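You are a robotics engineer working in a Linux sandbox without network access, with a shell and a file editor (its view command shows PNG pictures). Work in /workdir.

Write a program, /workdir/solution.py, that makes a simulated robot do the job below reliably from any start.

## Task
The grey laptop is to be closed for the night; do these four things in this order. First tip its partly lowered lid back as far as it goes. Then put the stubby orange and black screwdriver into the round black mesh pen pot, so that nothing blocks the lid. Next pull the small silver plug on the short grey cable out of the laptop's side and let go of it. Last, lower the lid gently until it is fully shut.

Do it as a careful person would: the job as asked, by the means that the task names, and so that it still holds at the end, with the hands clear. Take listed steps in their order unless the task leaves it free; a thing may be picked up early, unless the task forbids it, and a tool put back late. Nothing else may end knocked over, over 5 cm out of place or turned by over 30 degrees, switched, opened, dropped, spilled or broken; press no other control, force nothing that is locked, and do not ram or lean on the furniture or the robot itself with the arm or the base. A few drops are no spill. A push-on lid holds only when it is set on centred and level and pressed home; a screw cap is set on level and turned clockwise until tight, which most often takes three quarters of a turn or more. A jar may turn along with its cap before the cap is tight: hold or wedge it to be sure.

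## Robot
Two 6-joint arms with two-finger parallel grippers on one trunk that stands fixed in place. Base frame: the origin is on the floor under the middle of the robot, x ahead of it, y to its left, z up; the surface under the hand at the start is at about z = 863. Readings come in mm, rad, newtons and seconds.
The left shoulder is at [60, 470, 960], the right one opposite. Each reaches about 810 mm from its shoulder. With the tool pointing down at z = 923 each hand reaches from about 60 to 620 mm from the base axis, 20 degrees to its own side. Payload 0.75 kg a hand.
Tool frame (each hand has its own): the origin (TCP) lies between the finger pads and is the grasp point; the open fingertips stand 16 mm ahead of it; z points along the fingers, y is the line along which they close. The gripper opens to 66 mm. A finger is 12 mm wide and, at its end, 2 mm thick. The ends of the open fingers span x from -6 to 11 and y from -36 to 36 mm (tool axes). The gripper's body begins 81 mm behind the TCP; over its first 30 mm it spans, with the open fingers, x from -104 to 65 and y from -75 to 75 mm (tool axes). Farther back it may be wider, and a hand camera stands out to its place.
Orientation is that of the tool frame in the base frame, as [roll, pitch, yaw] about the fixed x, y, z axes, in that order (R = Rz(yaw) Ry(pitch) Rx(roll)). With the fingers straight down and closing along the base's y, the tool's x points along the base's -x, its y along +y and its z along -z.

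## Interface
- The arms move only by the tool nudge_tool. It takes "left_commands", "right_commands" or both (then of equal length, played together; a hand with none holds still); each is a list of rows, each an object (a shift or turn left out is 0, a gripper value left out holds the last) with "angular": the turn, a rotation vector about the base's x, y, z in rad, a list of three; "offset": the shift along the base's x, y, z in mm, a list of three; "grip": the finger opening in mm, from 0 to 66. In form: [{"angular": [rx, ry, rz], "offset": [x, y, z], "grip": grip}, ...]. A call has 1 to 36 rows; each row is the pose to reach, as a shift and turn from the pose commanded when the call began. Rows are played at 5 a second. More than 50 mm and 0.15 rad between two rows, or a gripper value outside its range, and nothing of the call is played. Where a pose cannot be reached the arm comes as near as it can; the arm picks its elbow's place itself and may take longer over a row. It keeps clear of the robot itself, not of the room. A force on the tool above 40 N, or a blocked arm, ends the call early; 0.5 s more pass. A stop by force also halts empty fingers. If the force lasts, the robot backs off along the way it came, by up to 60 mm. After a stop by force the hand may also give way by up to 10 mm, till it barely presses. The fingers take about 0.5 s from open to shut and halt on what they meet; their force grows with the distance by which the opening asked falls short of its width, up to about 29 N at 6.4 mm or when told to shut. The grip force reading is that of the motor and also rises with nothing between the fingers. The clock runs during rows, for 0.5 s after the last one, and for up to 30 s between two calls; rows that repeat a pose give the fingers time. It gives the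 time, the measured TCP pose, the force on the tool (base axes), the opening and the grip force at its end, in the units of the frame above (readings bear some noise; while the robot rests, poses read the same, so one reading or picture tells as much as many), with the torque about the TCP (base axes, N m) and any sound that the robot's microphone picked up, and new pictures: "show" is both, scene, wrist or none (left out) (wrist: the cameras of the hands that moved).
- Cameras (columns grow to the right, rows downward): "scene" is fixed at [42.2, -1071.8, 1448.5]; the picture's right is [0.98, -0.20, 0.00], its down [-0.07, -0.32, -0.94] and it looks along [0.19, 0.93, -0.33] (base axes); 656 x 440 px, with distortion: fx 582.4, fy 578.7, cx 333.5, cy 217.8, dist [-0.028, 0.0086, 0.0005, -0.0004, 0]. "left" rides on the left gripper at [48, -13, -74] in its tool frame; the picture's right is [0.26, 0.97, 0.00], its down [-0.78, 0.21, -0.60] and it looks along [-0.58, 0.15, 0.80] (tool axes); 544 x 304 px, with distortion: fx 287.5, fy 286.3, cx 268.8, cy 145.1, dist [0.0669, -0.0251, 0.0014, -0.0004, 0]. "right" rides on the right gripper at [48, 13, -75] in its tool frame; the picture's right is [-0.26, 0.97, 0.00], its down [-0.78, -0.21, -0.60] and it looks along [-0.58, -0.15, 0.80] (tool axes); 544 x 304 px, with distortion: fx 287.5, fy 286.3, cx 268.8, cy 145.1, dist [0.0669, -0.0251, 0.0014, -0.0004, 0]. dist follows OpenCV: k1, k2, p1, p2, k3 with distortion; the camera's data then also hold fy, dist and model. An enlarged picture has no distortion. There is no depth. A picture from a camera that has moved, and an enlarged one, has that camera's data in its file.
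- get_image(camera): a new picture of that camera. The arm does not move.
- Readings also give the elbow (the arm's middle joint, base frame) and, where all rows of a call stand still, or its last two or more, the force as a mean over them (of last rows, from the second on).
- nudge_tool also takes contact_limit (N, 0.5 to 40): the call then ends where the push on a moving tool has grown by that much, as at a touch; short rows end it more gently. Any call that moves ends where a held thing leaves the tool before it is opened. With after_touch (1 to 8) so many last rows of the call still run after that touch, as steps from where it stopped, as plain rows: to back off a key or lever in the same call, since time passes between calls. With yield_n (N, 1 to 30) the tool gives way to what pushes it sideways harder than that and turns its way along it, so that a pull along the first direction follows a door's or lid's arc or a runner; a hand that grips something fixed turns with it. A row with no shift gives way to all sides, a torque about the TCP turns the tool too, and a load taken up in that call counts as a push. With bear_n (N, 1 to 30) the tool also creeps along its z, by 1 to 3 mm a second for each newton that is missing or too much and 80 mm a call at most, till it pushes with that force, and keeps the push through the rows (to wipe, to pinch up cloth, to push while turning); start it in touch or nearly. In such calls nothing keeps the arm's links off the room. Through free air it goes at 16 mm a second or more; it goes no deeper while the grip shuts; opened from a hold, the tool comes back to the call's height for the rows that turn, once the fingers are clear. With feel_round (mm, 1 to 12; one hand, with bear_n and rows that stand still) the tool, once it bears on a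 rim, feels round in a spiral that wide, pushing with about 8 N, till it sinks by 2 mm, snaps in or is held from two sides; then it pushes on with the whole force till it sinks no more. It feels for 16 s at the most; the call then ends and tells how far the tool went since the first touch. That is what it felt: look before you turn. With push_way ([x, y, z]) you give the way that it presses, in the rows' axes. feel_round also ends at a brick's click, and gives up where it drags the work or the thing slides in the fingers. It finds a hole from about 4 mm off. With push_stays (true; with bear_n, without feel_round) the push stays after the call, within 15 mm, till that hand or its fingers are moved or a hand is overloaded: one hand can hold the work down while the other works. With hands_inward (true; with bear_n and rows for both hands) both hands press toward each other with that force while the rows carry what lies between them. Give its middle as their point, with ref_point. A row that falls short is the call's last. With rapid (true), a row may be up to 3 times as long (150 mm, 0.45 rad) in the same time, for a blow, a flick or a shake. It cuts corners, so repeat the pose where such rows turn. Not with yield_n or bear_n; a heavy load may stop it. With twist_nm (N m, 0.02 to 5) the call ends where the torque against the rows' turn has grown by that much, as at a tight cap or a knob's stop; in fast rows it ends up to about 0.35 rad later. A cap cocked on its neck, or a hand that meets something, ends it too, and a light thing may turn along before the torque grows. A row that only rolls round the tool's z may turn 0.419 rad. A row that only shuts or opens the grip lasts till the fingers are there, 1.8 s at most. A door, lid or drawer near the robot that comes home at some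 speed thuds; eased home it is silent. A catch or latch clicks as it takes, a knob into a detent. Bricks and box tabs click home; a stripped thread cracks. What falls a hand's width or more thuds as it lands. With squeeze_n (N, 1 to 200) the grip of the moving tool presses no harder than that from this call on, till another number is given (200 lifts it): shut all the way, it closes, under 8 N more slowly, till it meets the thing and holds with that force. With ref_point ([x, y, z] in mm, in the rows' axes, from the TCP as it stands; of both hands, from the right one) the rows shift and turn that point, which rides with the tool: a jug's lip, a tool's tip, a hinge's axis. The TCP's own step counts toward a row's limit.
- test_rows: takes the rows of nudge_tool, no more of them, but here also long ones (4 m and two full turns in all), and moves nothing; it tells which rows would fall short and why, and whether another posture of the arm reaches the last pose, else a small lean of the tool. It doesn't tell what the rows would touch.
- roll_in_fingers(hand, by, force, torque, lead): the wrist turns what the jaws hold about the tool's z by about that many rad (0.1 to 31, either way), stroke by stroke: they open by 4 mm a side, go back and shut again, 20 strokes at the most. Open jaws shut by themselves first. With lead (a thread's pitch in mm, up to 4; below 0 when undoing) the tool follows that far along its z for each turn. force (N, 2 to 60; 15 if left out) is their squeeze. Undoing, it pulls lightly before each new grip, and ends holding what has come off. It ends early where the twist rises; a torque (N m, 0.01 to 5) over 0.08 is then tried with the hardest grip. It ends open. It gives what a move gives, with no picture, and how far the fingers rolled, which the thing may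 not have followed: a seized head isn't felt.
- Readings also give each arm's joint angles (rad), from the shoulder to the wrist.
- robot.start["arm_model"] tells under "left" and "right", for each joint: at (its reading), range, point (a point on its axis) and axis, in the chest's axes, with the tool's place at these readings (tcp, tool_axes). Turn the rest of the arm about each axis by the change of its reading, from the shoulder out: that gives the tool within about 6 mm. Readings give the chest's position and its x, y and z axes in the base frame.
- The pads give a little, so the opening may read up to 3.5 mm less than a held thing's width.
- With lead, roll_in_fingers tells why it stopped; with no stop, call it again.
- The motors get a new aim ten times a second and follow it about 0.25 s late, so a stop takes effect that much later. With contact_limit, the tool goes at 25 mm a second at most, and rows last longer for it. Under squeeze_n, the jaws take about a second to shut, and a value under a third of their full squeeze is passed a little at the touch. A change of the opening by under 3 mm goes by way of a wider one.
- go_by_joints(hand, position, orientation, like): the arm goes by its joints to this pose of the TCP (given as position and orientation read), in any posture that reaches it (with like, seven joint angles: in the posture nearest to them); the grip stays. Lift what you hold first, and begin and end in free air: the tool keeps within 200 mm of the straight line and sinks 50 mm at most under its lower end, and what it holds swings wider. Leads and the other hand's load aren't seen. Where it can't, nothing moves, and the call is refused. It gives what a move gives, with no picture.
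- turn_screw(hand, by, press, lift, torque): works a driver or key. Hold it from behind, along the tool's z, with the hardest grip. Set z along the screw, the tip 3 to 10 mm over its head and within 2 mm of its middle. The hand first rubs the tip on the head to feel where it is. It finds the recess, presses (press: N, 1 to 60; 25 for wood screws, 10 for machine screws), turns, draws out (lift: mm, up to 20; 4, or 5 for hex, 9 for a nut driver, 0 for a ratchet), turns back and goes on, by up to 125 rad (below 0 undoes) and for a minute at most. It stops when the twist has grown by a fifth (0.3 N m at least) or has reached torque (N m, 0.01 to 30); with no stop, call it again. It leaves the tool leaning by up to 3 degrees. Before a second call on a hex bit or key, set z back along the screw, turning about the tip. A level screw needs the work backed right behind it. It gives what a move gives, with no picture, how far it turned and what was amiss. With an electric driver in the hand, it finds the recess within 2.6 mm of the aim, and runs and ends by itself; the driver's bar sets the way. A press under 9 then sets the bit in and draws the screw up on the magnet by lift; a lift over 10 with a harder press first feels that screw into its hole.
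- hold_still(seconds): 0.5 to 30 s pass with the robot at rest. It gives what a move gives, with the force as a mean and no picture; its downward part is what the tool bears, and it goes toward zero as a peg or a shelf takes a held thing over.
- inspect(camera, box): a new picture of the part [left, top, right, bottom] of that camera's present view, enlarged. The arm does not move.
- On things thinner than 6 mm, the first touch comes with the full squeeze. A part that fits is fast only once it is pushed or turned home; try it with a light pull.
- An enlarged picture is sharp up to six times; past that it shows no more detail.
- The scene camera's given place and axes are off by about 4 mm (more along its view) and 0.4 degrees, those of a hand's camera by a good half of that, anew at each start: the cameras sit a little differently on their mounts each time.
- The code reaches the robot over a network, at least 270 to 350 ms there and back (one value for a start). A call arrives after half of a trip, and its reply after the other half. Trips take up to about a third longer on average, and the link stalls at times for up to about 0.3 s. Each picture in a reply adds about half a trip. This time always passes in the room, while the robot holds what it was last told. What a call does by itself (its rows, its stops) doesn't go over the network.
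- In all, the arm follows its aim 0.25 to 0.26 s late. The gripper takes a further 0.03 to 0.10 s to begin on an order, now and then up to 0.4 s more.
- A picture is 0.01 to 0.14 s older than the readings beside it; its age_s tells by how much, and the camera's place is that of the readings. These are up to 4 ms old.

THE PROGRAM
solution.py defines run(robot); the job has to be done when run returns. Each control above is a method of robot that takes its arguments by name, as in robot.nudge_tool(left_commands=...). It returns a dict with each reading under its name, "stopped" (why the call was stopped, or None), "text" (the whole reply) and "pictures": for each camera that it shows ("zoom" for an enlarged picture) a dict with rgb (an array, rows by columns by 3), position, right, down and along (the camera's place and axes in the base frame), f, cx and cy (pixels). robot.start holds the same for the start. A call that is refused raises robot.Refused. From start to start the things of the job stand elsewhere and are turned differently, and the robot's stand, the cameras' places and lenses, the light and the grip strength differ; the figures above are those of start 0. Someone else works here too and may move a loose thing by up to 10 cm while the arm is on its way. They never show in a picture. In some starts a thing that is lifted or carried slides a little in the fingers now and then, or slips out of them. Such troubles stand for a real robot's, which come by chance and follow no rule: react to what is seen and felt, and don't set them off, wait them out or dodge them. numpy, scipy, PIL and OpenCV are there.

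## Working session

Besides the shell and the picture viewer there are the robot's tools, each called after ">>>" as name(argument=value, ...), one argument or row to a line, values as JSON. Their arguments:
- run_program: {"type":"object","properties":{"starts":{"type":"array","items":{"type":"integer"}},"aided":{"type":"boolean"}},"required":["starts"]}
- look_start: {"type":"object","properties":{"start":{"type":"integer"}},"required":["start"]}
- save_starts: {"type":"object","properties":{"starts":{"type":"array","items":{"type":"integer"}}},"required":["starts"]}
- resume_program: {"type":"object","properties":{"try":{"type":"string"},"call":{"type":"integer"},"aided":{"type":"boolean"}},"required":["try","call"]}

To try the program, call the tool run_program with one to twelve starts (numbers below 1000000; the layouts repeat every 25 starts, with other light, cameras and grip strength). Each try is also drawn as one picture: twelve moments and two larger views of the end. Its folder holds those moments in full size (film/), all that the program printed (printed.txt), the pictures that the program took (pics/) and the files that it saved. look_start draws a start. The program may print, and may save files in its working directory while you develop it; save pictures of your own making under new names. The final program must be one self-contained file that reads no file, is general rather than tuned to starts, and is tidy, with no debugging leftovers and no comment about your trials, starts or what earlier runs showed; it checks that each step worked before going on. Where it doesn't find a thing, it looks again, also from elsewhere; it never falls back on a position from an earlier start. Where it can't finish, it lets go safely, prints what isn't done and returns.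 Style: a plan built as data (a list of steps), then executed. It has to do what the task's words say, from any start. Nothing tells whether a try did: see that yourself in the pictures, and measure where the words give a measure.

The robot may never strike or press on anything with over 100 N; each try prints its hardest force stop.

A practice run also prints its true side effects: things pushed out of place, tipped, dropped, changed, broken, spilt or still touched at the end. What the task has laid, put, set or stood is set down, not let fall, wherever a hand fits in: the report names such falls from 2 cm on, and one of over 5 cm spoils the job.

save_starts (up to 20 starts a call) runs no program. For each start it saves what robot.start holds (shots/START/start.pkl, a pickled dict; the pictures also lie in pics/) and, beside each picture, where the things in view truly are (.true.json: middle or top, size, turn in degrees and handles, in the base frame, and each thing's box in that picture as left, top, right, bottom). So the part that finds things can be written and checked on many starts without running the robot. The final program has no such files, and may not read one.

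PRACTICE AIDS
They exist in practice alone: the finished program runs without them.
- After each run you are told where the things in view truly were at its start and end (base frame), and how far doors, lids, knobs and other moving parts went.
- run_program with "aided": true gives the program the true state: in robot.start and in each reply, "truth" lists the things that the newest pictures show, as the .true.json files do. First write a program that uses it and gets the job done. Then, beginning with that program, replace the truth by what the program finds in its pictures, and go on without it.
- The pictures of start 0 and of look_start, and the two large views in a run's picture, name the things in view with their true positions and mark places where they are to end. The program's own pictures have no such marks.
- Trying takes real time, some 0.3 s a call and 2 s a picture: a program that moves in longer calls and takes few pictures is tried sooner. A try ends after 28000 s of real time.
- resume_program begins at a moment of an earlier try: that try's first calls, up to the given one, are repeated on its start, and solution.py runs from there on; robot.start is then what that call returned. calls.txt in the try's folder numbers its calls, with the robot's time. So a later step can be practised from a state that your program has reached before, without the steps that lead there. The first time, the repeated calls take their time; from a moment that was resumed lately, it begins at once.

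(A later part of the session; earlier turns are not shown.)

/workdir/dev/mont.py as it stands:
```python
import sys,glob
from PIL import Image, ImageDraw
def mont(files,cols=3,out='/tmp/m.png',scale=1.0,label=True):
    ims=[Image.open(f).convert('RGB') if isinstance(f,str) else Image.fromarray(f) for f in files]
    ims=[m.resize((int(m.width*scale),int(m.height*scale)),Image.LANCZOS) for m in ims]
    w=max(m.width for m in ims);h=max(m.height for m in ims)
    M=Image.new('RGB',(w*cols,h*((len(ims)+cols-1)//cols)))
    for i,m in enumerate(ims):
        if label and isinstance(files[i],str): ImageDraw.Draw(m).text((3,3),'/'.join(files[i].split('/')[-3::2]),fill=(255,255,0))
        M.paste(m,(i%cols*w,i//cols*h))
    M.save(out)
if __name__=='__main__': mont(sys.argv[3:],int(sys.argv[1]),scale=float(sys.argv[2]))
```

>>> run_program(
  starts=[512,513,514,515,516,517,518,519,520,521,522,523],
)

```text
start 512: the program ran to its end; ended at 290 s after 139 calls; force stops 0; side effects: none; picture: runs/035_start512/film.png
truly, at the start (base frame, mm): laptop lid middle [475.0, 3.0, 975.0], turned to 70.0 degrees (shut 0.0, open 130.0); stubby screwdriver middle [445.0, -24.0, 893.0], turned -164.0 degrees; pen pot top [325.0, -223.0, 867.0], turned -90.0 degrees; silver adapter plug middle [530.0, -153.0, 870.0], turned 23.0 degrees; pen pot middle [325.0, -223.0, 912.0], turned -90.0 degrees; brown header bridge wire middle [320.0, -287.0, 899.0]; rear white controller jumper wire middle [372.0, -342.0, 933.0]; grey ground jumper wire middle [387.0, -336.0, 931.0]; front white controller jumper wire middle [371.0, -346.0, 925.0]; orange hook clip jumper wire middle [322.0, -316.0, 899.0]; red supply jumper wire middle [376.0, -350.0, 926.0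]; front blue controller jumper wire middle [382.0, -351.0, 927.0]; green controller jumper wire middle [395.0, -333.0, 919.0]; orange signal jumper wire middle [388.0, -344.0, 922.0]; violet controller jumper wire middle [403.0, -324.0, 916.0]; brown controller jumper wire middle [400.0, -335.0, 917.0]
truly, at the end (base frame, mm): laptop lid middle [410.0, -25.0, 880.0], turned to -0.0 degrees (shut 0.0, open 130.0); stubby screwdriver middle [326.0, -217.0, 906.0], turned 82.0 degrees; pen pot top [325.0, -223.0, 867.0], turned -90.0 degrees; silver adapter plug middle [542.0, -178.0, 867.0], turned 22.0 degrees; purple link wire middle [343.0, -386.0, 922.0]; orange link wire middle [356.0, -392.0, 924.0]; rear white controller jumper wire middle [372.0, -342.0, 933.0]; tall yellow link wire middle [372.0, -379.0, 924.0]; yellow sensor jumper wire middle [433.0, -420.0, 954.0]; red supply jumper wire middle [376.0, -350.0, 926.0]; front white controller jumper wire middle [371.0, -346.0, 925.0]; front blue controller jumper wire middle [382.0, -351.0, 927.0]; grey ground jumper wire middle [387.0, -336.0, 931.0]; teal controller jumper wire middle [373.0, -356.0, 920.0]; long blue link wire middle [401.0, -385.0, 924.0]; lilac link wire middle [378.0, -361.0, 916.0]
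truly, parts that move: laptop lid turns from 0 (shut) to 130 (open) degrees: 70 at the start, -0 to 130 on the way, -0 at the end; menu key slides from 0 (shut) to 1 (open) mm: -0 at the start, -0 to -0 on the way, -0 at the end; space key slides from 0 (shut) to 1 (open) mm: -0 at the start, -0 to -0 on the way, -0 at the end; left alt key slides from 0 (shut) to 1 (open) mm: -0 at the start, -0 to -0 on the way, -0 at the end; c key slides from 0 (shut) to 1 (open) mm: -0 at the start, -0 to -0 on the way, -0 at the end; v key slides from 0 (shut) to 1 (open) mm: -0 at the start, -0 to -0 on the way, -0 at the end; x key slides from 0 (shut) to 1 (open) mm: -0 at the start, -0 to -0 on the way, -0 at the end; left ctrl key slides from 0 (shut) to 1 (open) mm: -0 at the start, -0 to -0 on the way, -0 at the end

start 513: the program ran to its end; ended at 288 s after 137 calls; force stops 0; side effects: none; picture: runs/035_start513/film.png
truly, at the start (base frame, mm): laptop lid middle [425.0, 53.0, 975.0], turned to 70.0 degrees (shut 0.0, open 130.0); stubby screwdriver middle [377.0, -37.0, 893.0], turned 161.0 degrees; pen pot top [275.0, -173.0, 867.0], turned -90.0 degrees; silver adapter plug middle [480.0, -103.0, 870.0], turned 23.0 degrees; pen pot middle [275.0, -173.0, 912.0], turned -90.0 degrees; rear white controller jumper wire middle [322.0, -292.0, 933.0]; brown header bridge wire middle [270.0, -237.0, 899.0]; grey ground jumper wire middle [337.0, -286.0, 931.0]; front white controller jumper wire middle [321.0, -296.0, 925.0]; red supply jumper wire middle [326.0, -300.0, 926.0]; orange hook clip jumper wire middle [272.0, -266.0, 899.0]; front blue controller jumper wire middle [332.0, -301.0, 927.0]; green controller jumper wire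 middle [344.0, -283.0, 919.0]; orange signal jumper wire middle [338.0, -294.0, 922.0]; violet controller jumper wire middle [353.0, -274.0, 916.0]; brown controller jumper wire middle [350.0, -285.0, 917.0]
truly, at the end (base frame, mm): laptop lid middle [360.0, 25.0, 880.0], turned to -0.0 degrees (shut 0.0, open 130.0); stubby screwdriver middle [277.0, -168.0, 906.0], turned 77.0 degrees; pen pot top [275.0, -173.0, 867.0], turned -90.0 degrees; yellow sensor jumper wire middle [383.0, -370.0, 954.0]; orange link wire middle [305.0, -342.0, 924.0]; ring mint middle [443.0, -455.0, 990.0], turned -90.0 degrees; orange sensor jumper wire middle [392.0, -373.0, 947.0]; purple link wire middle [293.0, -336.0, 922.0]; tall yellow link wire middle [322.0, -329.0, 924.0]; violet sensor jumper wire middle [401.0, -365.0, 944.0]; rear white controller jumper wire middle [322.0, -292.0, 933.0]; long blue link wire middle [351.0, -335.0, 924.0]; grey sensor jumper wire middle [409.0, -368.0, 943.0]; red supply jumper wire middle [326.0, -300.0, 926.0]; front blue controller jumper wire middle [332.0, -301.0, 927.0]; teal link wire middle [341.0, -381.0, 909.0]
truly, parts that move: laptop lid turns from 0 (shut) to 130 (open) degrees: 70 at the start, -0 to 130 on the way, -0 at the end; space key slides from 0 (shut) to 1 (open) mm: -0 at the start, -0 to -0 on the way, -0 at the end; menu key slides from 0 (shut) to 1 (open) mm: -0 at the start, -0 to -0 on the way, -0 at the end; v key slides from 0 (shut) to 1 (open) mm: -0 at the start, -0 to -0 on the way, -0 at the end; b key slides from 0 (shut) to 1 (open) mm: -0 at the start, -0 to -0 on the way, -0 at the end; c key slides from 0 (shut) to 1 (open) mm: -0 at the start, -0 to -0 on the way, -0 at the end; n key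 slides from 0 (shut) to 1 (open) mm: -0 at the start, -0 to -0 on the way, -0 at the end; right alt key slides from 0 (shut) to 1 (open) mm: -0 at the start, -0 to -0 on the way, -0 at the end

start 514: the program ran to its end; ended at 275 s after 134 calls; force stops 0; side effects: none; picture: runs/035_start514/film.png
truly, at the start (base frame, mm): laptop lid middle [475.0, 103.0, 975.0], turned to 70.0 degrees (shut 0.0, open 130.0); stubby screwdriver middle [344.0, 91.0, 892.0], turned 71.0 degrees; pen pot top [325.0, -123.0, 867.0], turned -90.0 degrees; silver adapter plug middle [530.0, -53.0, 870.0], turned 23.0 degrees; ring mint middle [493.0, -404.0, 990.0], turned -90.0 degrees; cardboard shuttle plate middle [515.0, -435.0, 990.0], turned to -0.0 degrees (shut -60.0, open 110.0); cardboard mint feeder middle [528.0, -456.0, 985.0], turned -90.0 degrees; yellow sensor jumper wire middle [433.0, -320.0, 954.0]; brown servo wire middle [419.0, -506.0, 896.0]; red servo wire middle [419.0, -509.0, 896.0]; yellow servo wire middle [420.0, -512.0, 895.0]; orange sensor jumper wire middle [442.0, -323.0, 947.0]; teal servo jumper wire middle [387.0, -401.0, 882.0]; orange link wire middle [356.0, -292.0, 924.0]; teal link wire middle [391.0, -331.0, 909.0]; blue servo jumper wire middle [381.0, -406.0, 878.0]
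truly, at the end (base frame, mm): laptop lid middle [410.0, 76.0, 880.0], turned to -0.0 degrees (shut 0.0, open 130.0); stubby screwdriver middle [325.0, -117.0, 906.0], turned 100.0 degrees; pen pot top [325.0, -123.0, 867.0], turned -90.0 degrees; orange link wire middle [356.0, -292.0, 924.0]; yellow sensor jumper wire middle [433.0, -320.0, 954.0]; purple link wire middle [343.0, -286.0, 922.0]; ring mint middle [493.0, -404.0, 990.0], turned -90.0 degrees; tall yellow link wire middle [372.0, -279.0, 924.0]; orange sensor jumper wire middle [442.0, -323.0, 947.0]; teal link wire middle [391.0, -331.0, 909.0]; long blue link wire middle [401.0, -285.0, 924.0]; purple link's front pin middle [327.0, -326.0, 884.0], turned -90.0 degrees; black binding post nut middle [345.0, -368.0, 880.0], turned -90.0 degrees; rear white controller jumper wire middle [372.0, -242.0, 933.0]; violet sensor jumper wire middle [451.0, -315.0, 944.0]; red supply jumper wire middle [376.0, -250.0, 926.0]
truly, parts that move: laptop lid turns from 0 (shut) to 130 (open) degrees: 70 at the start, -0 to 130 on the way, -0 at the end; cardboard shuttle plate turns from -60 (shut) to 110 (open) degrees: -0 at the start, -0 to -0 on the way, -0 at the end; space key slides from 0 (shut) to 1 (open) mm: -0 at the start, -0 to -0 on the way, -0 at the end; menu key slides from 0 (shut) to 1 (open) mm: -0 at the start, -0 to -0 on the way, -0 at the end; v key slides from 0 (shut) to 1 (open) mm: -0 at the start, -0 to -0 on the way, -0 at the end; b key slides from 0 (shut) to 1 (open) mm: -0 at the start, -0 to -0 on the way, -0 at the end; c key slides from 0 (shut) to 1 (open) mm: -0 at the start, -0 to -0 on the way, -0 at the end; n key slides from 0 (shut) to 1 (open) mm: -0 at the start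, -0 to -0 on the way, -0 at the end

start 515: the program ran to its end; ended at 238 s after 109 calls; force stops 0; side effects: none; picture: runs/035_start515/film.png
truly, at the start (base frame, mm): laptop lid middle [425.0, 3.0, 975.0], turned to 70.0 degrees (shut 0.0, open 130.0); stubby screwdriver middle [393.0, -27.0, 893.0], turned 45.0 degrees; pen pot top [275.0, -223.0, 867.0], turned -90.0 degrees; silver adapter plug middle [480.0, -153.0, 870.0], turned 23.0 degrees; pen pot middle [275.0, -223.0, 912.0], turned -90.0 degrees; brown header bridge wire middle [270.0, -287.0, 899.0]; right alt key middle [370.0, -75.0, 876.0], slid to -0.0 (shut 0.0, open 1.0); right ctrl key middle [379.0, -94.0, 876.0], slid to -0.0 (shut 0.0, open 1.0); left arrow key middle [386.0, -112.0, 876.0], slid to -0.0 (shut 0.0, open 1.0); space key middle [347.0, -20.0, 876.0], slid to -0.0 (shut 0.0, open 1.0); up arrow key middle [393.0, -129.0, 876.0], slid to -0.0 (shut 0.0, open 1.0); comma key middle [385.0, -66.0, 876.0], slid to -0.0 (shut 0.0, open 1.0); rear white controller jumper wire middle [322.0, -342.0, 933.0]; period key middle [393.0, -83.0, 876.0], slid to -0.0 (shut 0.0, open 1.0); grey ground jumper wire middle [337.0, -336.0, 931.0]; slash key middle [400.0, -101.0, 876.0], slid to -0.0 (shut 0.0, open 1.0)
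truly, at the end (base frame, mm): laptop lid middle [360.0, -25.0, 880.0], turned to -0.0 degrees (shut 0.0, open 130.0); stubby screwdriver middle [271.0, -227.0, 914.0], turned 55.0 degrees; pen pot top [275.0, -223.0, 867.0], turned -90.0 degrees; silver adapter plug middle [493.0, -177.0, 867.0], turned 22.0 degrees; yellow sensor jumper wire middle [383.0, -420.0, 954.0]; orange link wire middle [306.0, -392.0, 924.0]; rear white controller jumper wire middle [322.0, -342.0, 933.0]; purple link wire middle [293.0, -386.0, 922.0]; tall yellow link wire middle [322.0, -379.0, 924.0]; orange sensor jumper wire middle [392.0, -423.0, 947.0]; red supply jumper wire middle [326.0, -350.0, 926.0]; front blue controller jumper wire middle [332.0, -351.0, 927.0]; front white controller jumper wire middle [321.0, -346.0, 925.0]; grey ground jumper wire middle [337.0, -336.0, 931.0]; long blue link wire middle [351.0, -385.0, 924.0]; teal controller jumper wire middle [323.0, -356.0, 920.0]
truly, parts that move: laptop lid turns from 0 (shut) to 130 (open) degrees: 70 at the start, -0 to 130 on the way, -0 at the end; right alt key slides from 0 (shut) to 1 (open) mm: -0 at the start, -0 to -0 on the way, -0 at the end; right ctrl key slides from 0 (shut) to 1 (open) mm: -0 at the start, -0 to -0 on the way, -0 at the end; left arrow key slides from 0 (shut) to 1 (open) mm: -0 at the start, -0 to -0 on the way, -0 at the end; space key slides from 0 (shut) to 1 (open) mm: -0 at the start, -0 to -0 on the way, -0 at the end; up arrow key slides from 0 (shut) to 1 (open) mm: -0 at the start, -0 to -0 on the way, -0 at the end; comma key slides from 0 (shut) to 1 (open) mm: -0 at the start, -0 to -0 on the way, -0 at the end; period key slides from 0 (shut) to 1 (open) mm: -0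 at the start, -0 to -0 on the way, -0 at the end

start 516: the program ran to its end; ended at 298 s after 134 calls; force stops 0; side effects: none; picture: runs/035_start516/film.png
truly, at the start (base frame, mm): laptop lid middle [475.0, 53.0, 975.0], turned to 70.0 degrees (shut 0.0, open 130.0); stubby screwdriver middle [379.0, 8.0, 892.0], turned -83.0 degrees; pen pot top [325.0, -173.0, 867.0], turned -90.0 degrees; silver adapter plug middle [530.0, -103.0, 870.0], turned 23.0 degrees; ring mint middle [493.0, -454.0, 990.0], turned -90.0 degrees; yellow sensor jumper wire middle [433.0, -370.0, 954.0]; orange link wire middle [356.0, -342.0, 924.0]; orange sensor jumper wire middle [442.0, -373.0, 947.0]; cardboard shuttle plate middle [515.0, -485.0, 990.0], turned to -0.0 degrees (shut -60.0, open 110.0); purple link wire middle [343.0, -336.0, 922.0]; cardboard mint feeder middle [528.0, -506.0, 985.0], turned -90.0 degrees; teal link wire middle [391.0, -381.0, 909.0]; tall yellow link wire middle [372.0, -329.0, 924.0]; violet sensor jumper wire middle [451.0, -365.0, 944.0]; grey sensor jumper wire middle [459.0, -368.0, 943.0]; black binding post nut middle [345.0, -418.0, 880.0], turned -90.0 degrees
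truly, at the end (base frame, mm): laptop lid middle [410.0, 25.0, 880.0], turned to -0.0 degrees (shut 0.0, open 130.0); stubby screwdriver middle [328.0, -168.0, 906.0], turned 47.0 degrees; pen pot top [325.0, -173.0, 867.0], turned -90.0 degrees; silver adapter plug middle [542.0, -127.0, 867.0], turned 23.0 degrees; orange link wire middle [356.0, -342.0, 924.0]; purple link wire middle [343.0, -336.0, 922.0]; yellow sensor jumper wire middle [433.0, -370.0, 954.0]; tall yellow link wire middle [372.0, -329.0, 924.0]; rear white controller jumper wire middle [372.0, -292.0, 933.0]; orange sensor jumper wire middle [442.0, -373.0, 947.0]; red supply jumper wire middle [376.0, -300.0, 926.0]; front white controller jumper wire middle [371.0, -296.0, 925.0]; front blue controller jumper wire middle [382.0, -301.0, 927.0]; long blue link wire middle [401.0, -335.0, 924.0]; teal controller jumper wire middle [373.0, -306.0, 920.0]; teal link wire middle [391.0, -381.0, 909.0]
truly, parts that move: laptop lid turns from 0 (shut) to 130 (open) degrees: 70 at the start, -0 to 130 on the way, -0 at the end; cardboard shuttle plate turns from -60 (shut) to 110 (open) degrees: -0 at the start, -0 to -0 on the way, -0 at the end; space key slides from 0 (shut) to 1 (open) mm: -0 at the start, -0 to -0 on the way, -0 at the end; menu key slides from 0 (shut) to 1 (open) mm: -0 at the start, -0 to -0 on the way, -0 at the end; c key slides from 0 (shut) to 1 (open) mm: -0 at the start, -0 to -0 on the way, -0 at the end; n key slides from 0 (shut) to 1 (open) mm: -0 at the start, -0 to -0 on the way, -0 at the end; left alt key slides from 0 (shut) to 1 (open) mm: -0 at the start, -0 to -0 on the way, -0 at the end; right alt key slides from 0 (shut) to 1 (open) mm: -0 at the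 start, -0 to -0 on the way, -0 at the end

start 517: the program ran to its end; ended at 416 s after 196 calls; force stops 0; side effects: none; picture: runs/035_start517/film.png
truly, at the start (base frame, mm): laptop lid middle [425.0, 53.0, 975.0], turned to 70.0 degrees (shut 0.0, open 130.0); stubby screwdriver middle [391.0, -44.0, 893.0], turned -167.0 degrees; pen pot top [275.0, -173.0, 867.0], turned -90.0 degrees; silver adapter plug middle [480.0, -103.0, 870.0], turned 23.0 degrees; pen pot middle [275.0, -173.0, 912.0], turned -90.0 degrees; rear white controller jumper wire middle [322.0, -292.0, 933.0]; brown header bridge wire middle [270.0, -237.0, 899.0]; grey ground jumper wire middle [337.0, -286.0, 931.0]; front white controller jumper wire middle [321.0, -296.0, 925.0]; red supply jumper wire middle [326.0, -300.0, 926.0]; front blue controller jumper wire middle [332.0, -301.0, 927.0]; green controller jumper wire middle [345.0, -283.0, 919.0]; violet controller jumper wire middle [353.0, -274.0, 916.0]; orange hook clip jumper wire middle [272.0, -266.0, 899.0]; orange signal jumper wire middle [338.0, -294.0, 922.0]; brown controller jumper wire middle [350.0, -285.0, 917.0]
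truly, at the end (base frame, mm): laptop lid middle [359.0, 24.0, 880.0], turned to -0.0 degrees (shut 0.0, open 130.0); stubby screwdriver middle [278.0, -167.0, 906.0], turned 56.0 degrees; pen pot top [275.0, -173.0, 867.0], turned -90.0 degrees; silver adapter plug middle [491.0, -128.0, 867.0], turned 22.0 degrees; yellow sensor jumper wire middle [383.0, -370.0, 954.0]; orange link wire middle [306.0, -342.0, 924.0]; ring mint middle [443.0, -454.0, 990.0], turned -90.0 degrees; orange sensor jumper wire middle [392.0, -373.0, 947.0]; purple link wire middle [293.0, -336.0, 922.0]; tall yellow link wire middle [322.0, -329.0, 924.0]; violet sensor jumper wire middle [401.0, -365.0, 944.0]; rear white controller jumper wire middle [322.0, -292.0, 933.0]; long blue link wire middle [351.0, -335.0, 924.0]; grey sensor jumper wire middle [409.0, -368.0, 943.0]; red supply jumper wire middle [326.0, -300.0, 926.0]; front blue controller jumper wire middle [332.0, -301.0, 927.0]
truly, parts that move: laptop lid turns from 0 (shut) to 130 (open) degrees: 70 at the start, -0 to 130 on the way, -0 at the end; space key slides from 0 (shut) to 1 (open) mm: -0 at the start, -0 to -0 on the way, -0 at the end; menu key slides from 0 (shut) to 1 (open) mm: -0 at the start, -0 to -0 on the way, -0 at the end; v key slides from 0 (shut) to 1 (open) mm: -0 at the start, -0 to -0 on the way, -0 at the end; b key slides from 0 (shut) to 1 (open) mm: -0 at the start, -0 to -0 on the way, -0 at the end; c key slides from 0 (shut) to 1 (open) mm: -0 at the start, -0 to -0 on the way, -0 at the end; n key slides from 0 (shut) to 1 (open) mm: -0 at the start, -0 to -0 on the way, -0 at the end; left alt key slides from 0 (shut) to 1 (open) mm: -0 at the start, -0 to -0 on the way, -0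 at the end

start 518: the program ran to its end; ended at 299 s after 138 calls; force stops 0; side effects: none; picture: runs/035_start518/film.png
truly, at the start (base frame, mm): laptop lid middle [425.0, 53.0, 975.0], turned to 70.0 degrees (shut 0.0, open 130.0); stubby screwdriver middle [331.0, 32.0, 892.0], turned -119.0 degrees; pen pot top [275.0, -173.0, 867.0], turned -90.0 degrees; silver adapter plug middle [480.0, -103.0, 870.0], turned 23.0 degrees; pen pot middle [275.0, -173.0, 912.0], turned -90.0 degrees; rear white controller jumper wire middle [322.0, -292.0, 933.0]; brown header bridge wire middle [270.0, -237.0, 899.0]; grey ground jumper wire middle [337.0, -286.0, 931.0]; front white controller jumper wire middle [321.0, -296.0, 925.0]; red supply jumper wire middle [326.0, -300.0, 926.0]; front blue controller jumper wire middle [332.0, -301.0, 927.0]; green controller jumper wire middle [345.0, -283.0, 919.0]; orange hook clip jumper wire middle [272.0, -266.0, 899.0]; violet controller jumper wire middle [353.0, -274.0, 916.0]; orange signal jumper wire middle [338.0, -294.0, 922.0]; brown controller jumper wire middle [350.0, -285.0, 917.0]
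truly, at the end (base frame, mm): laptop lid middle [360.0, 25.0, 880.0], turned to -0.0 degrees (shut 0.0, open 130.0); stubby screwdriver middle [278.0, -168.0, 906.0], turned 56.0 degrees; pen pot top [275.0, -173.0, 867.0], turned -90.0 degrees; silver adapter plug middle [492.0, -127.0, 867.0], turned 22.0 degrees; yellow sensor jumper wire middle [383.0, -370.0, 954.0]; ring mint middle [443.0, -454.0, 990.0], turned -90.0 degrees; orange sensor jumper wire middle [392.0, -373.0, 947.0]; orange link wire middle [306.0, -342.0, 924.0]; purple link wire middle [293.0, -336.0, 922.0]; tall yellow link wire middle [322.0, -329.0, 924.0]; violet sensor jumper wire middle [401.0, -365.0, 944.0]; rear white controller jumper wire middle [322.0, -292.0, 933.0]; long blue link wire middle [351.0, -335.0, 924.0]; grey sensor jumper wire middle [409.0, -368.0, 943.0]; teal link wire middle [341.0, -381.0, 909.0]; red supply jumper wire middle [326.0, -300.0, 926.0]
truly, parts that move: laptop lid turns from 0 (shut) to 130 (open) degrees: 70 at the start, -0 to 130 on the way, -0 at the end; space key slides from 0 (shut) to 1 (open) mm: 0.3 at the start, -0 to 0.6 on the way, -0 at the end; menu key slides from 0 (shut) to 1 (open) mm: -0 at the start, -0 to -0 on the way, -0 at the end; b key slides from 0 (shut) to 1 (open) mm: -0 at the start, -0 to -0 on the way, -0 at the end; n key slides from 0 (shut) to 1 (open) mm: -0 at the start, -0 to -0 on the way, -0 at the end; left alt key slides from 0 (shut) to 1 (open) mm: -0 at the start, -0 to -0 on the way, -0 at the end; right alt key slides from 0 (shut) to 1 (open) mm: -0 at the start, -0 to -0 on the way, -0 at the end; x key slides from 0 (shut) to 1 (open) mm: -0 at the start, -0 to -0 on the way, -0 at the end

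start 519: the program ran to its end; ended at 283 s after 134 calls; force stops 0; side effects: none; picture: runs/035_start519/film.png
truly, at the start (base frame, mm): laptop lid middle [475.0, 53.0, 975.0], turned to 70.0 degrees (shut 0.0, open 130.0); stubby screwdriver middle [358.0, -15.0, 892.0], turned 170.0 degrees; pen pot top [325.0, -173.0, 867.0], turned -90.0 degrees; silver adapter plug middle [530.0, -103.0, 870.0], turned 23.0 degrees; pen pot middle [325.0, -173.0, 912.0], turned -90.0 degrees; brown header bridge wire middle [320.0, -237.0, 899.0]; fn key middle [350.0, 139.0, 876.0], slid to -0.0 (shut 0.0, open 1.0); left ctrl key middle [357.0, 122.0, 876.0], slid to -0.0 (shut 0.0, open 1.0); rear white controller jumper wire middle [372.0, -292.0, 933.0]; left alt key middle [365.0, 104.0, 876.0], slid to -0.0 (shut 0.0, open 1.0); left shift key middle [371.0, 135.0, 876.0], slid to -0.0 (shut 0.0, open 1.0); grey ground jumper wire middle [387.0, -286.0, 931.0]; orange hook clip jumper wire middle [322.0, -266.0, 899.0]; menu key middle [373.0, 84.0, 876.0], slid to -0.0 (shut 0.0, open 1.0); z key middle [383.0, 107.0, 876.0], slid to -0.0 (shut 0.0, open 1.0); front white controller jumper wire middle [371.0, -296.0, 925.0]
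truly, at the end (base frame, mm): laptop lid middle [411.0, 25.0, 880.0], turned to -0.0 degrees (shut 0.0, open 130.0); stubby screwdriver middle [331.0, -172.0, 906.0], turned 10.0 degrees; silver adapter plug middle [542.0, -128.0, 867.0], turned 22.0 degrees; orange link wire middle [355.0, -342.0, 924.0]; purple link wire middle [343.0, -336.0, 922.0]; yellow sensor jumper wire middle [433.0, -370.0, 954.0]; tall yellow link wire middle [372.0, -329.0, 924.0]; rear white controller jumper wire middle [372.0, -292.0, 933.0]; orange sensor jumper wire middle [442.0, -373.0, 947.0]; red supply jumper wire middle [376.0, -300.0, 926.0]; front white controller jumper wire middle [371.0, -296.0, 925.0]; front blue controller jumper wire middle [382.0, -301.0, 927.0]; long blue link wire middle [401.0, -335.0, 924.0]; teal controller jumper wire middle [373.0, -306.0, 920.0]; teal link wire middle [391.0, -381.0, 909.0]; ring mint middle [493.0, -455.0, 990.0], turned -90.0 degrees
truly, parts that move: laptop lid turns from 0 (shut) to 130 (open) degrees: 70 at the start, -0 to 130 on the way, -0 at the end; fn key slides from 0 (shut) to 1 (open) mm: -0 at the start, -0 to -0 on the way, -0 at the end; left ctrl key slides from 0 (shut) to 1 (open) mm: -0 at the start, -0 to -0 on the way, -0 at the end; left alt key slides from 0 (shut) to 1 (open) mm: -0 at the start, -0 to -0 on the way, -0 at the end; left shift key slides from 0 (shut) to 1 (open) mm: -0 at the start, -0 to -0 on the way, -0 at the end; menu key slides from 0 (shut) to 1 (open) mm: -0 at the start, -0 to -0 on the way, -0 at the end; z key slides from 0 (shut) to 1 (open) mm: -0 at the start, -0 to -0 on the way, -0 at the end; caps key slides from 0 (shut) to 1 (open) mm: -0 at the start, -0 to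 -0 on the way, -0 at the end

start 520: the program ran to its end; ended at 298 s after 138 calls; force stops 0; side effects: none; picture: runs/035_start520/film.png
truly, at the start (base frame, mm): laptop lid middle [425.0, 103.0, 975.0], turned to 70.0 degrees (shut 0.0, open 130.0); stubby screwdriver middle [282.0, 151.0, 892.0], turned -124.0 degrees; pen pot top [275.0, -123.0, 867.0], turned -90.0 degrees; silver adapter plug middle [480.0, -53.0, 870.0], turned 23.0 degrees; ring mint middle [443.0, -404.0, 990.0], turned -90.0 degrees; cardboard shuttle plate middle [465.0, -435.0, 990.0], turned to -0.0 degrees (shut -60.0, open 110.0); cardboard mint feeder middle [478.0, -456.0, 985.0], turned -90.0 degrees; yellow sensor jumper wire middle [383.0, -320.0, 954.0]; orange sensor jumper wire middle [392.0, -323.0, 947.0]; brown servo wire middle [369.0, -506.0, 896.0]; red servo wire middle [369.0, -509.0, 896.0]; yellow servo wire middle [370.0, -512.0, 895.0]; violet sensor jumper wire middle [401.0, -315.0, 944.0]; grey sensor jumper wire middle [409.0, -318.0, 943.0]; teal link wire middle [341.0, -331.0, 909.0]; teal servo jumper wire middle [337.0, -401.0, 882.0]
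truly, at the end (base frame, mm): laptop lid middle [360.0, 75.0, 880.0], turned to -0.0 degrees (shut 0.0, open 130.0); stubby screwdriver middle [278.0, -118.0, 906.0], turned 66.0 degrees; pen pot top [275.0, -123.0, 867.0], turned -90.0 degrees; silver adapter plug middle [492.0, -77.0, 867.0], turned 21.0 degrees; ring mint middle [443.0, -404.0, 990.0], turned -90.0 degrees; yellow sensor jumper wire middle [383.0, -320.0, 954.0]; orange sensor jumper wire middle [392.0, -323.0, 947.0]; cardboard shuttle plate middle [465.0, -435.0, 990.0], turned to -0.0 degrees (shut -60.0, open 110.0); cardboard mint feeder middle [478.0, -456.0, 985.0], turned -90.0 degrees; orange link wire middle [306.0, -292.0, 924.0]; violet sensor jumper wire middle [401.0, -315.0, 944.0]; purple link wire middle [293.0, -286.0, 922.0]; grey sensor jumper wire middle [409.0, -318.0, 943.0]; teal link wire middle [341.0, -331.0, 909.0]; tall yellow link wire middle [322.0, -279.0, 924.0]; long blue link wire middle [351.0, -285.0, 924.0]
truly, parts that move: laptop lid turns from 0 (shut) to 130 (open) degrees: 70 at the start, -0 to 130 on the way, -0 at the end; cardboard shuttle plate turns from -60 (shut) to 110 (open) degrees: -0 at the start, -0 to -0 on the way, -0 at the end; space key slides from 0 (shut) to 1 (open) mm: -0 at the start, -0 to -0 on the way, -0 at the end; menu key slides from 0 (shut) to 1 (open) mm: -0 at the start, -0 to -0 on the way, -0 at the end; v key slides from 0 (shut) to 1 (open) mm: -0 at the start, -0 to -0 on the way, -0 at the end; left alt key slides from 0 (shut) to 1 (open) mm: -0 at the start, -0 to -0 on the way, -0 at the end; b key slides from 0 (shut) to 1 (open) mm: -0 at the start, -0 to -0 on the way, -0 at the end; c key slides from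 0 (shut) to 1 (open) mm: -0 at the start, -0 to -0 on the way, -0 at the end

start 521: the program ran to its end; ended at 299 s after 140 calls; force stops 0; side effects: none; picture: runs/035_start521/film.png
truly, at the start (base frame, mm): laptop lid middle [475.0, 3.0, 975.0], turned to 70.0 degrees (shut 0.0, open 130.0); stubby screwdriver middle [411.0, -121.0, 892.0], turned -141.0 degrees; pen pot top [325.0, -223.0, 867.0], turned -90.0 degrees; silver adapter plug middle [530.0, -153.0, 870.0], turned 23.0 degrees; pen pot middle [325.0, -223.0, 912.0], turned -90.0 degrees; rear white controller jumper wire middle [372.0, -342.0, 933.0]; grey ground jumper wire middle [387.0, -336.0, 931.0]; brown header bridge wire middle [320.0, -287.0, 899.0]; front white controller jumper wire middle [371.0, -346.0, 925.0]; red supply jumper wire middle [376.0, -350.0, 926.0]; front blue controller jumper wire middle [382.0, -351.0, 927.0]; orange hook clip jumper wire middle [322.0, -316.0, 899.0]; orange signal jumper wire middle [388.0, -344.0, 922.0]; green controller jumper wire middle [395.0, -333.0, 919.0]; violet controller jumper wire middle [403.0, -324.0, 916.0]; teal controller jumper wire middle [373.0, -356.0, 920.0]
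truly, at the end (base frame, mm): laptop lid middle [410.0, -24.0, 880.0], turned to -0.0 degrees (shut 0.0, open 130.0); stubby screwdriver middle [328.0, -218.0, 906.0], turned 54.0 degrees; pen pot top [325.0, -223.0, 867.0], turned -90.0 degrees; silver adapter plug middle [543.0, -178.0, 867.0], turned 21.0 degrees; purple link wire middle [343.0, -386.0, 922.0]; orange link wire middle [356.0, -392.0, 924.0]; rear white controller jumper wire middle [372.0, -342.0, 933.0]; tall yellow link wire middle [372.0, -379.0, 924.0]; yellow sensor jumper wire middle [433.0, -420.0, 954.0]; red supply jumper wire middle [376.0, -350.0, 926.0]; front white controller jumper wire middle [371.0, -346.0, 925.0]; front blue controller jumper wire middle [382.0, -351.0, 927.0]; grey ground jumper wire middle [387.0, -336.0, 931.0]; teal controller jumper wire middle [373.0, -356.0, 920.0]; long blue link wire middle [401.0, -385.0, 924.0]; lilac link wire middle [378.0, -361.0, 916.0]
truly, parts that move: laptop lid turns from 0 (shut) to 130 (open) degrees: 70 at the start, -0 to 130 on the way, -0 at the end; menu key slides from 0 (shut) to 1 (open) mm: -0 at the start, -0 to -0 on the way, -0 at the end; space key slides from 0 (shut) to 1 (open) mm: -0 at the start, -0 to -0 on the way, -0 at the end; left alt key slides from 0 (shut) to 1 (open) mm: -0 at the start, -0 to -0 on the way, -0 at the end; c key slides from 0 (shut) to 1 (open) mm: -0 at the start, -0 to -0 on the way, -0 at the end; v key slides from 0 (shut) to 1 (open) mm: -0 at the start, -0 to -0 on the way, -0 at the end; x key slides from 0 (shut) to 1 (open) mm: -0 at the start, -0 to -0 on the way, -0 at the end; left ctrl key slides from 0 (shut) to 1 (open) mm: -0 at the start, -0 to -0 on the way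, -0 at the end

start 522: the program ran to its end; ended at 294 s after 139 calls; force stops 0; side effects: none; picture: runs/035_start522/film.png
truly, at the start (base frame, mm): laptop lid middle [475.0, 53.0, 975.0], turned to 70.0 degrees (shut 0.0, open 130.0); stubby screwdriver middle [360.0, 32.0, 892.0], turned -84.0 degrees; pen pot top [325.0, -173.0, 867.0], turned -90.0 degrees; silver adapter plug middle [530.0, -103.0, 870.0], turned 23.0 degrees; pen pot middle [325.0, -173.0, 912.0], turned -90.0 degrees; brown header bridge wire middle [320.0, -237.0, 899.0]; rear white controller jumper wire middle [372.0, -292.0, 933.0]; grey ground jumper wire middle [387.0, -286.0, 931.0]; orange hook clip jumper wire middle [322.0, -266.0, 899.0]; front white controller jumper wire middle [371.0, -296.0, 925.0]; red supply jumper wire middle [376.0, -300.0, 926.0]; front blue controller jumper wire middle [382.0, -301.0, 927.0]; red hook clip middle [301.0, -231.0, 874.0], turned -97.0 degrees; green controller jumper wire middle [395.0, -283.0, 919.0]; orange signal jumper wire middle [388.0, -294.0, 922.0]; violet controller jumper wire middle [403.0, -274.0, 916.0]
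truly, at the end (base frame, mm): laptop lid middle [410.0, 26.0, 880.0], turned to -0.0 degrees (shut 0.0, open 130.0); stubby screwdriver middle [329.0, -169.0, 906.0], turned 51.0 degrees; pen pot top [325.0, -173.0, 867.0], turned -90.0 degrees; silver adapter plug middle [542.0, -128.0, 867.0], turned 22.0 degrees; orange link wire middle [356.0, -342.0, 924.0]; purple link wire middle [343.0, -336.0, 922.0]; yellow sensor jumper wire middle [433.0, -370.0, 954.0]; tall yellow link wire middle [372.0, -329.0, 924.0]; rear white controller jumper wire middle [372.0, -292.0, 933.0]; orange sensor jumper wire middle [442.0, -373.0, 947.0]; red supply jumper wire middle [376.0, -300.0, 926.0]; front blue controller jumper wire middle [382.0, -301.0, 927.0]; long blue link wire middle [401.0, -335.0, 924.0]; front white controller jumper wire middle [371.0, -296.0, 925.0]; ring mint middle [493.0, -454.0, 990.0], turned -90.0 degrees; teal link wire middle [391.0, -381.0, 909.0]
truly, parts that move: laptop lid turns from 0 (shut) to 130 (open) degrees: 70 at the start, -0 to 130 on the way, -0 at the end; space key slides from 0 (shut) to 1 (open) mm: -0 at the start, -0 to -0 on the way, -0 at the end; menu key slides from 0 (shut) to 1 (open) mm: -0 at the start, -0 to -0 on the way, -0 at the end; b key slides from 0 (shut) to 1 (open) mm: -0 at the start, -0 to -0 on the way, -0 at the end; v key slides from 0 (shut) to 1 (open) mm: -0 at the start, -0 to -0 on the way, -0 at the end; right alt key slides from 0 (shut) to 1 (open) mm: -0 at the start, -0 to -0 on the way, -0 at the end; n key slides from 0 (shut) to 1 (open) mm: -0 at the start, -0 to -0 on the way, -0 at the end; c key slides from 0 (shut) to 1 (open) mm: -0 at the start, -0 to -0 on the way, -0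 at the end

start 523: the program ran to its end; ended at 242 s after 115 calls; force stops 0; side effects: none; picture: runs/035_start523/film.png
truly, at the start (base frame, mm): laptop lid middle [475.0, 53.0, 975.0], turned to 70.0 degrees (shut 0.0, open 130.0); stubby screwdriver middle [419.0, -50.0, 892.0], turned -8.0 degrees; pen pot top [325.0, -173.0, 867.0], turned -90.0 degrees; silver adapter plug middle [530.0, -103.0, 870.0], turned 23.0 degrees; pen pot middle [325.0, -173.0, 912.0], turned -90.0 degrees; brown header bridge wire middle [320.0, -237.0, 899.0]; rear white controller jumper wire middle [372.0, -292.0, 933.0]; orange hook clip jumper wire middle [322.0, -266.0, 899.0]; grey ground jumper wire middle [387.0, -286.0, 931.0]; front white controller jumper wire middle [371.0, -296.0, 925.0]; red supply jumper wire middle [376.0, -300.0, 926.0]; brown header bridge's front pin middle [310.0, -268.0, 888.0], turned -63.0 degrees; front blue controller jumper wire middle [382.0, -301.0, 927.0]; red hook clip middle [301.0, -231.0, 874.0], turned -97.0 degrees; orange signal jumper wire middle [388.0, -294.0, 922.0]; green controller jumper wire middle [394.0, -283.0, 919.0]
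truly, at the end (base frame, mm): laptop lid middle [410.0, 25.0, 880.0], turned to -0.0 degrees (shut 0.0, open 130.0); stubby screwdriver middle [331.0, -175.0, 906.0], turned 1.0 degrees; pen pot top [325.0, -174.0, 867.0], turned -90.0 degrees; silver adapter plug middle [543.0, -130.0, 867.0], turned 22.0 degrees; orange link wire middle [355.0, -342.0, 924.0]; purple link wire middle [343.0, -336.0, 922.0]; yellow sensor jumper wire middle [433.0, -370.0, 954.0]; tall yellow link wire middle [372.0, -329.0, 924.0]; rear white controller jumper wire middle [372.0, -292.0, 933.0]; orange sensor jumper wire middle [442.0, -373.0, 947.0]; red supply jumper wire middle [376.0, -300.0, 926.0]; front white controller jumper wire middle [371.0, -296.0, 925.0]; front blue controller jumper wire middle [382.0, -301.0, 927.0]; long blue link wire middle [401.0, -335.0, 924.0]; teal controller jumper wire middle [373.0, -306.0, 920.0]; teal link wire middle [391.0, -381.0, 909.0]
truly, parts that move: laptop lid turns from 0 (shut) to 130 (open) degrees: 70 at the start, -0 to 130 on the way, -0 at the end; space key slides from 0 (shut) to 1 (open) mm: -0 at the start, -0 to -0 on the way, -0 at the end; menu key slides from 0 (shut) to 1 (open) mm: -0 at the start, -0 to -0 on the way, -0 at the end; b key slides from 0 (shut) to 1 (open) mm: -0 at the start, -0 to -0 on the way, -0 at the end; v key slides from 0 (shut) to 1 (open) mm: -0 at the start, -0 to -0 on the way, -0 at the end; n key slides from 0 (shut) to 1 (open) mm: -0 at the start, -0 to -0 on the way, -0 at the end; c key slides from 0 (shut) to 1 (open) mm: -0 at the start, -0 to -0 on the way, -0 at the end; right alt key slides from 0 (shut) to 1 (open) mm: -0 at the start, -0 to -0 on the way, -0 at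 the end
```

```bash
cd /workdir; for s in 512 513 514 515 516 517 518 519 520 521 522 523; do d=runs/035_start$s; echo $s calls $(wc -l < $d/calls.txt) gbj $(grep go_by_joints $d/calls.txt | cut -d' ' -f1 | tr '\n' ' ') printed: $(cat $d/printed.txt); done
last(){ ls $1/pics/*right.png | tail -$2 | head -1; }
python dev/mont.py 3 1 $(last runs/035_start513 1) $(last runs/035_start514 1) $(last runs/034_start502 1) $(last runs/034_start502 2) $(last runs/034_start502 3) $(last runs/034_start502 4); cp /tmp/m.png /tmp/m1.png
python dev/mont.py 5 0.6 $(ls runs/034_start502/pics/*right.png); cp /tmp/m.png /tmp/m2.png
python dev/mont.py 6 0.55 $(ls runs/035_start517/pics/*right.png); cp /tmp/m.png /tmp/m3.png
```

```text
512 calls 139 gbj 2 4 printed:
513 calls 137 gbj 2 4 printed:
514 calls 134 gbj 2 4 63 117 printed:
515 calls 109 gbj 2 4 printed:
516 calls 134 gbj 2 4 printed:
517 calls 196 gbj 2 4 103 179 printed:
518 calls 138 gbj 2 4 printed:
519 calls 134 gbj 2 4 printed:
520 calls 138 gbj 2 4 printed:
521 calls 140 gbj 2 4 printed:
522 calls 139 gbj 2 4 printed:
523 calls 115 gbj 2 4 printed:
```

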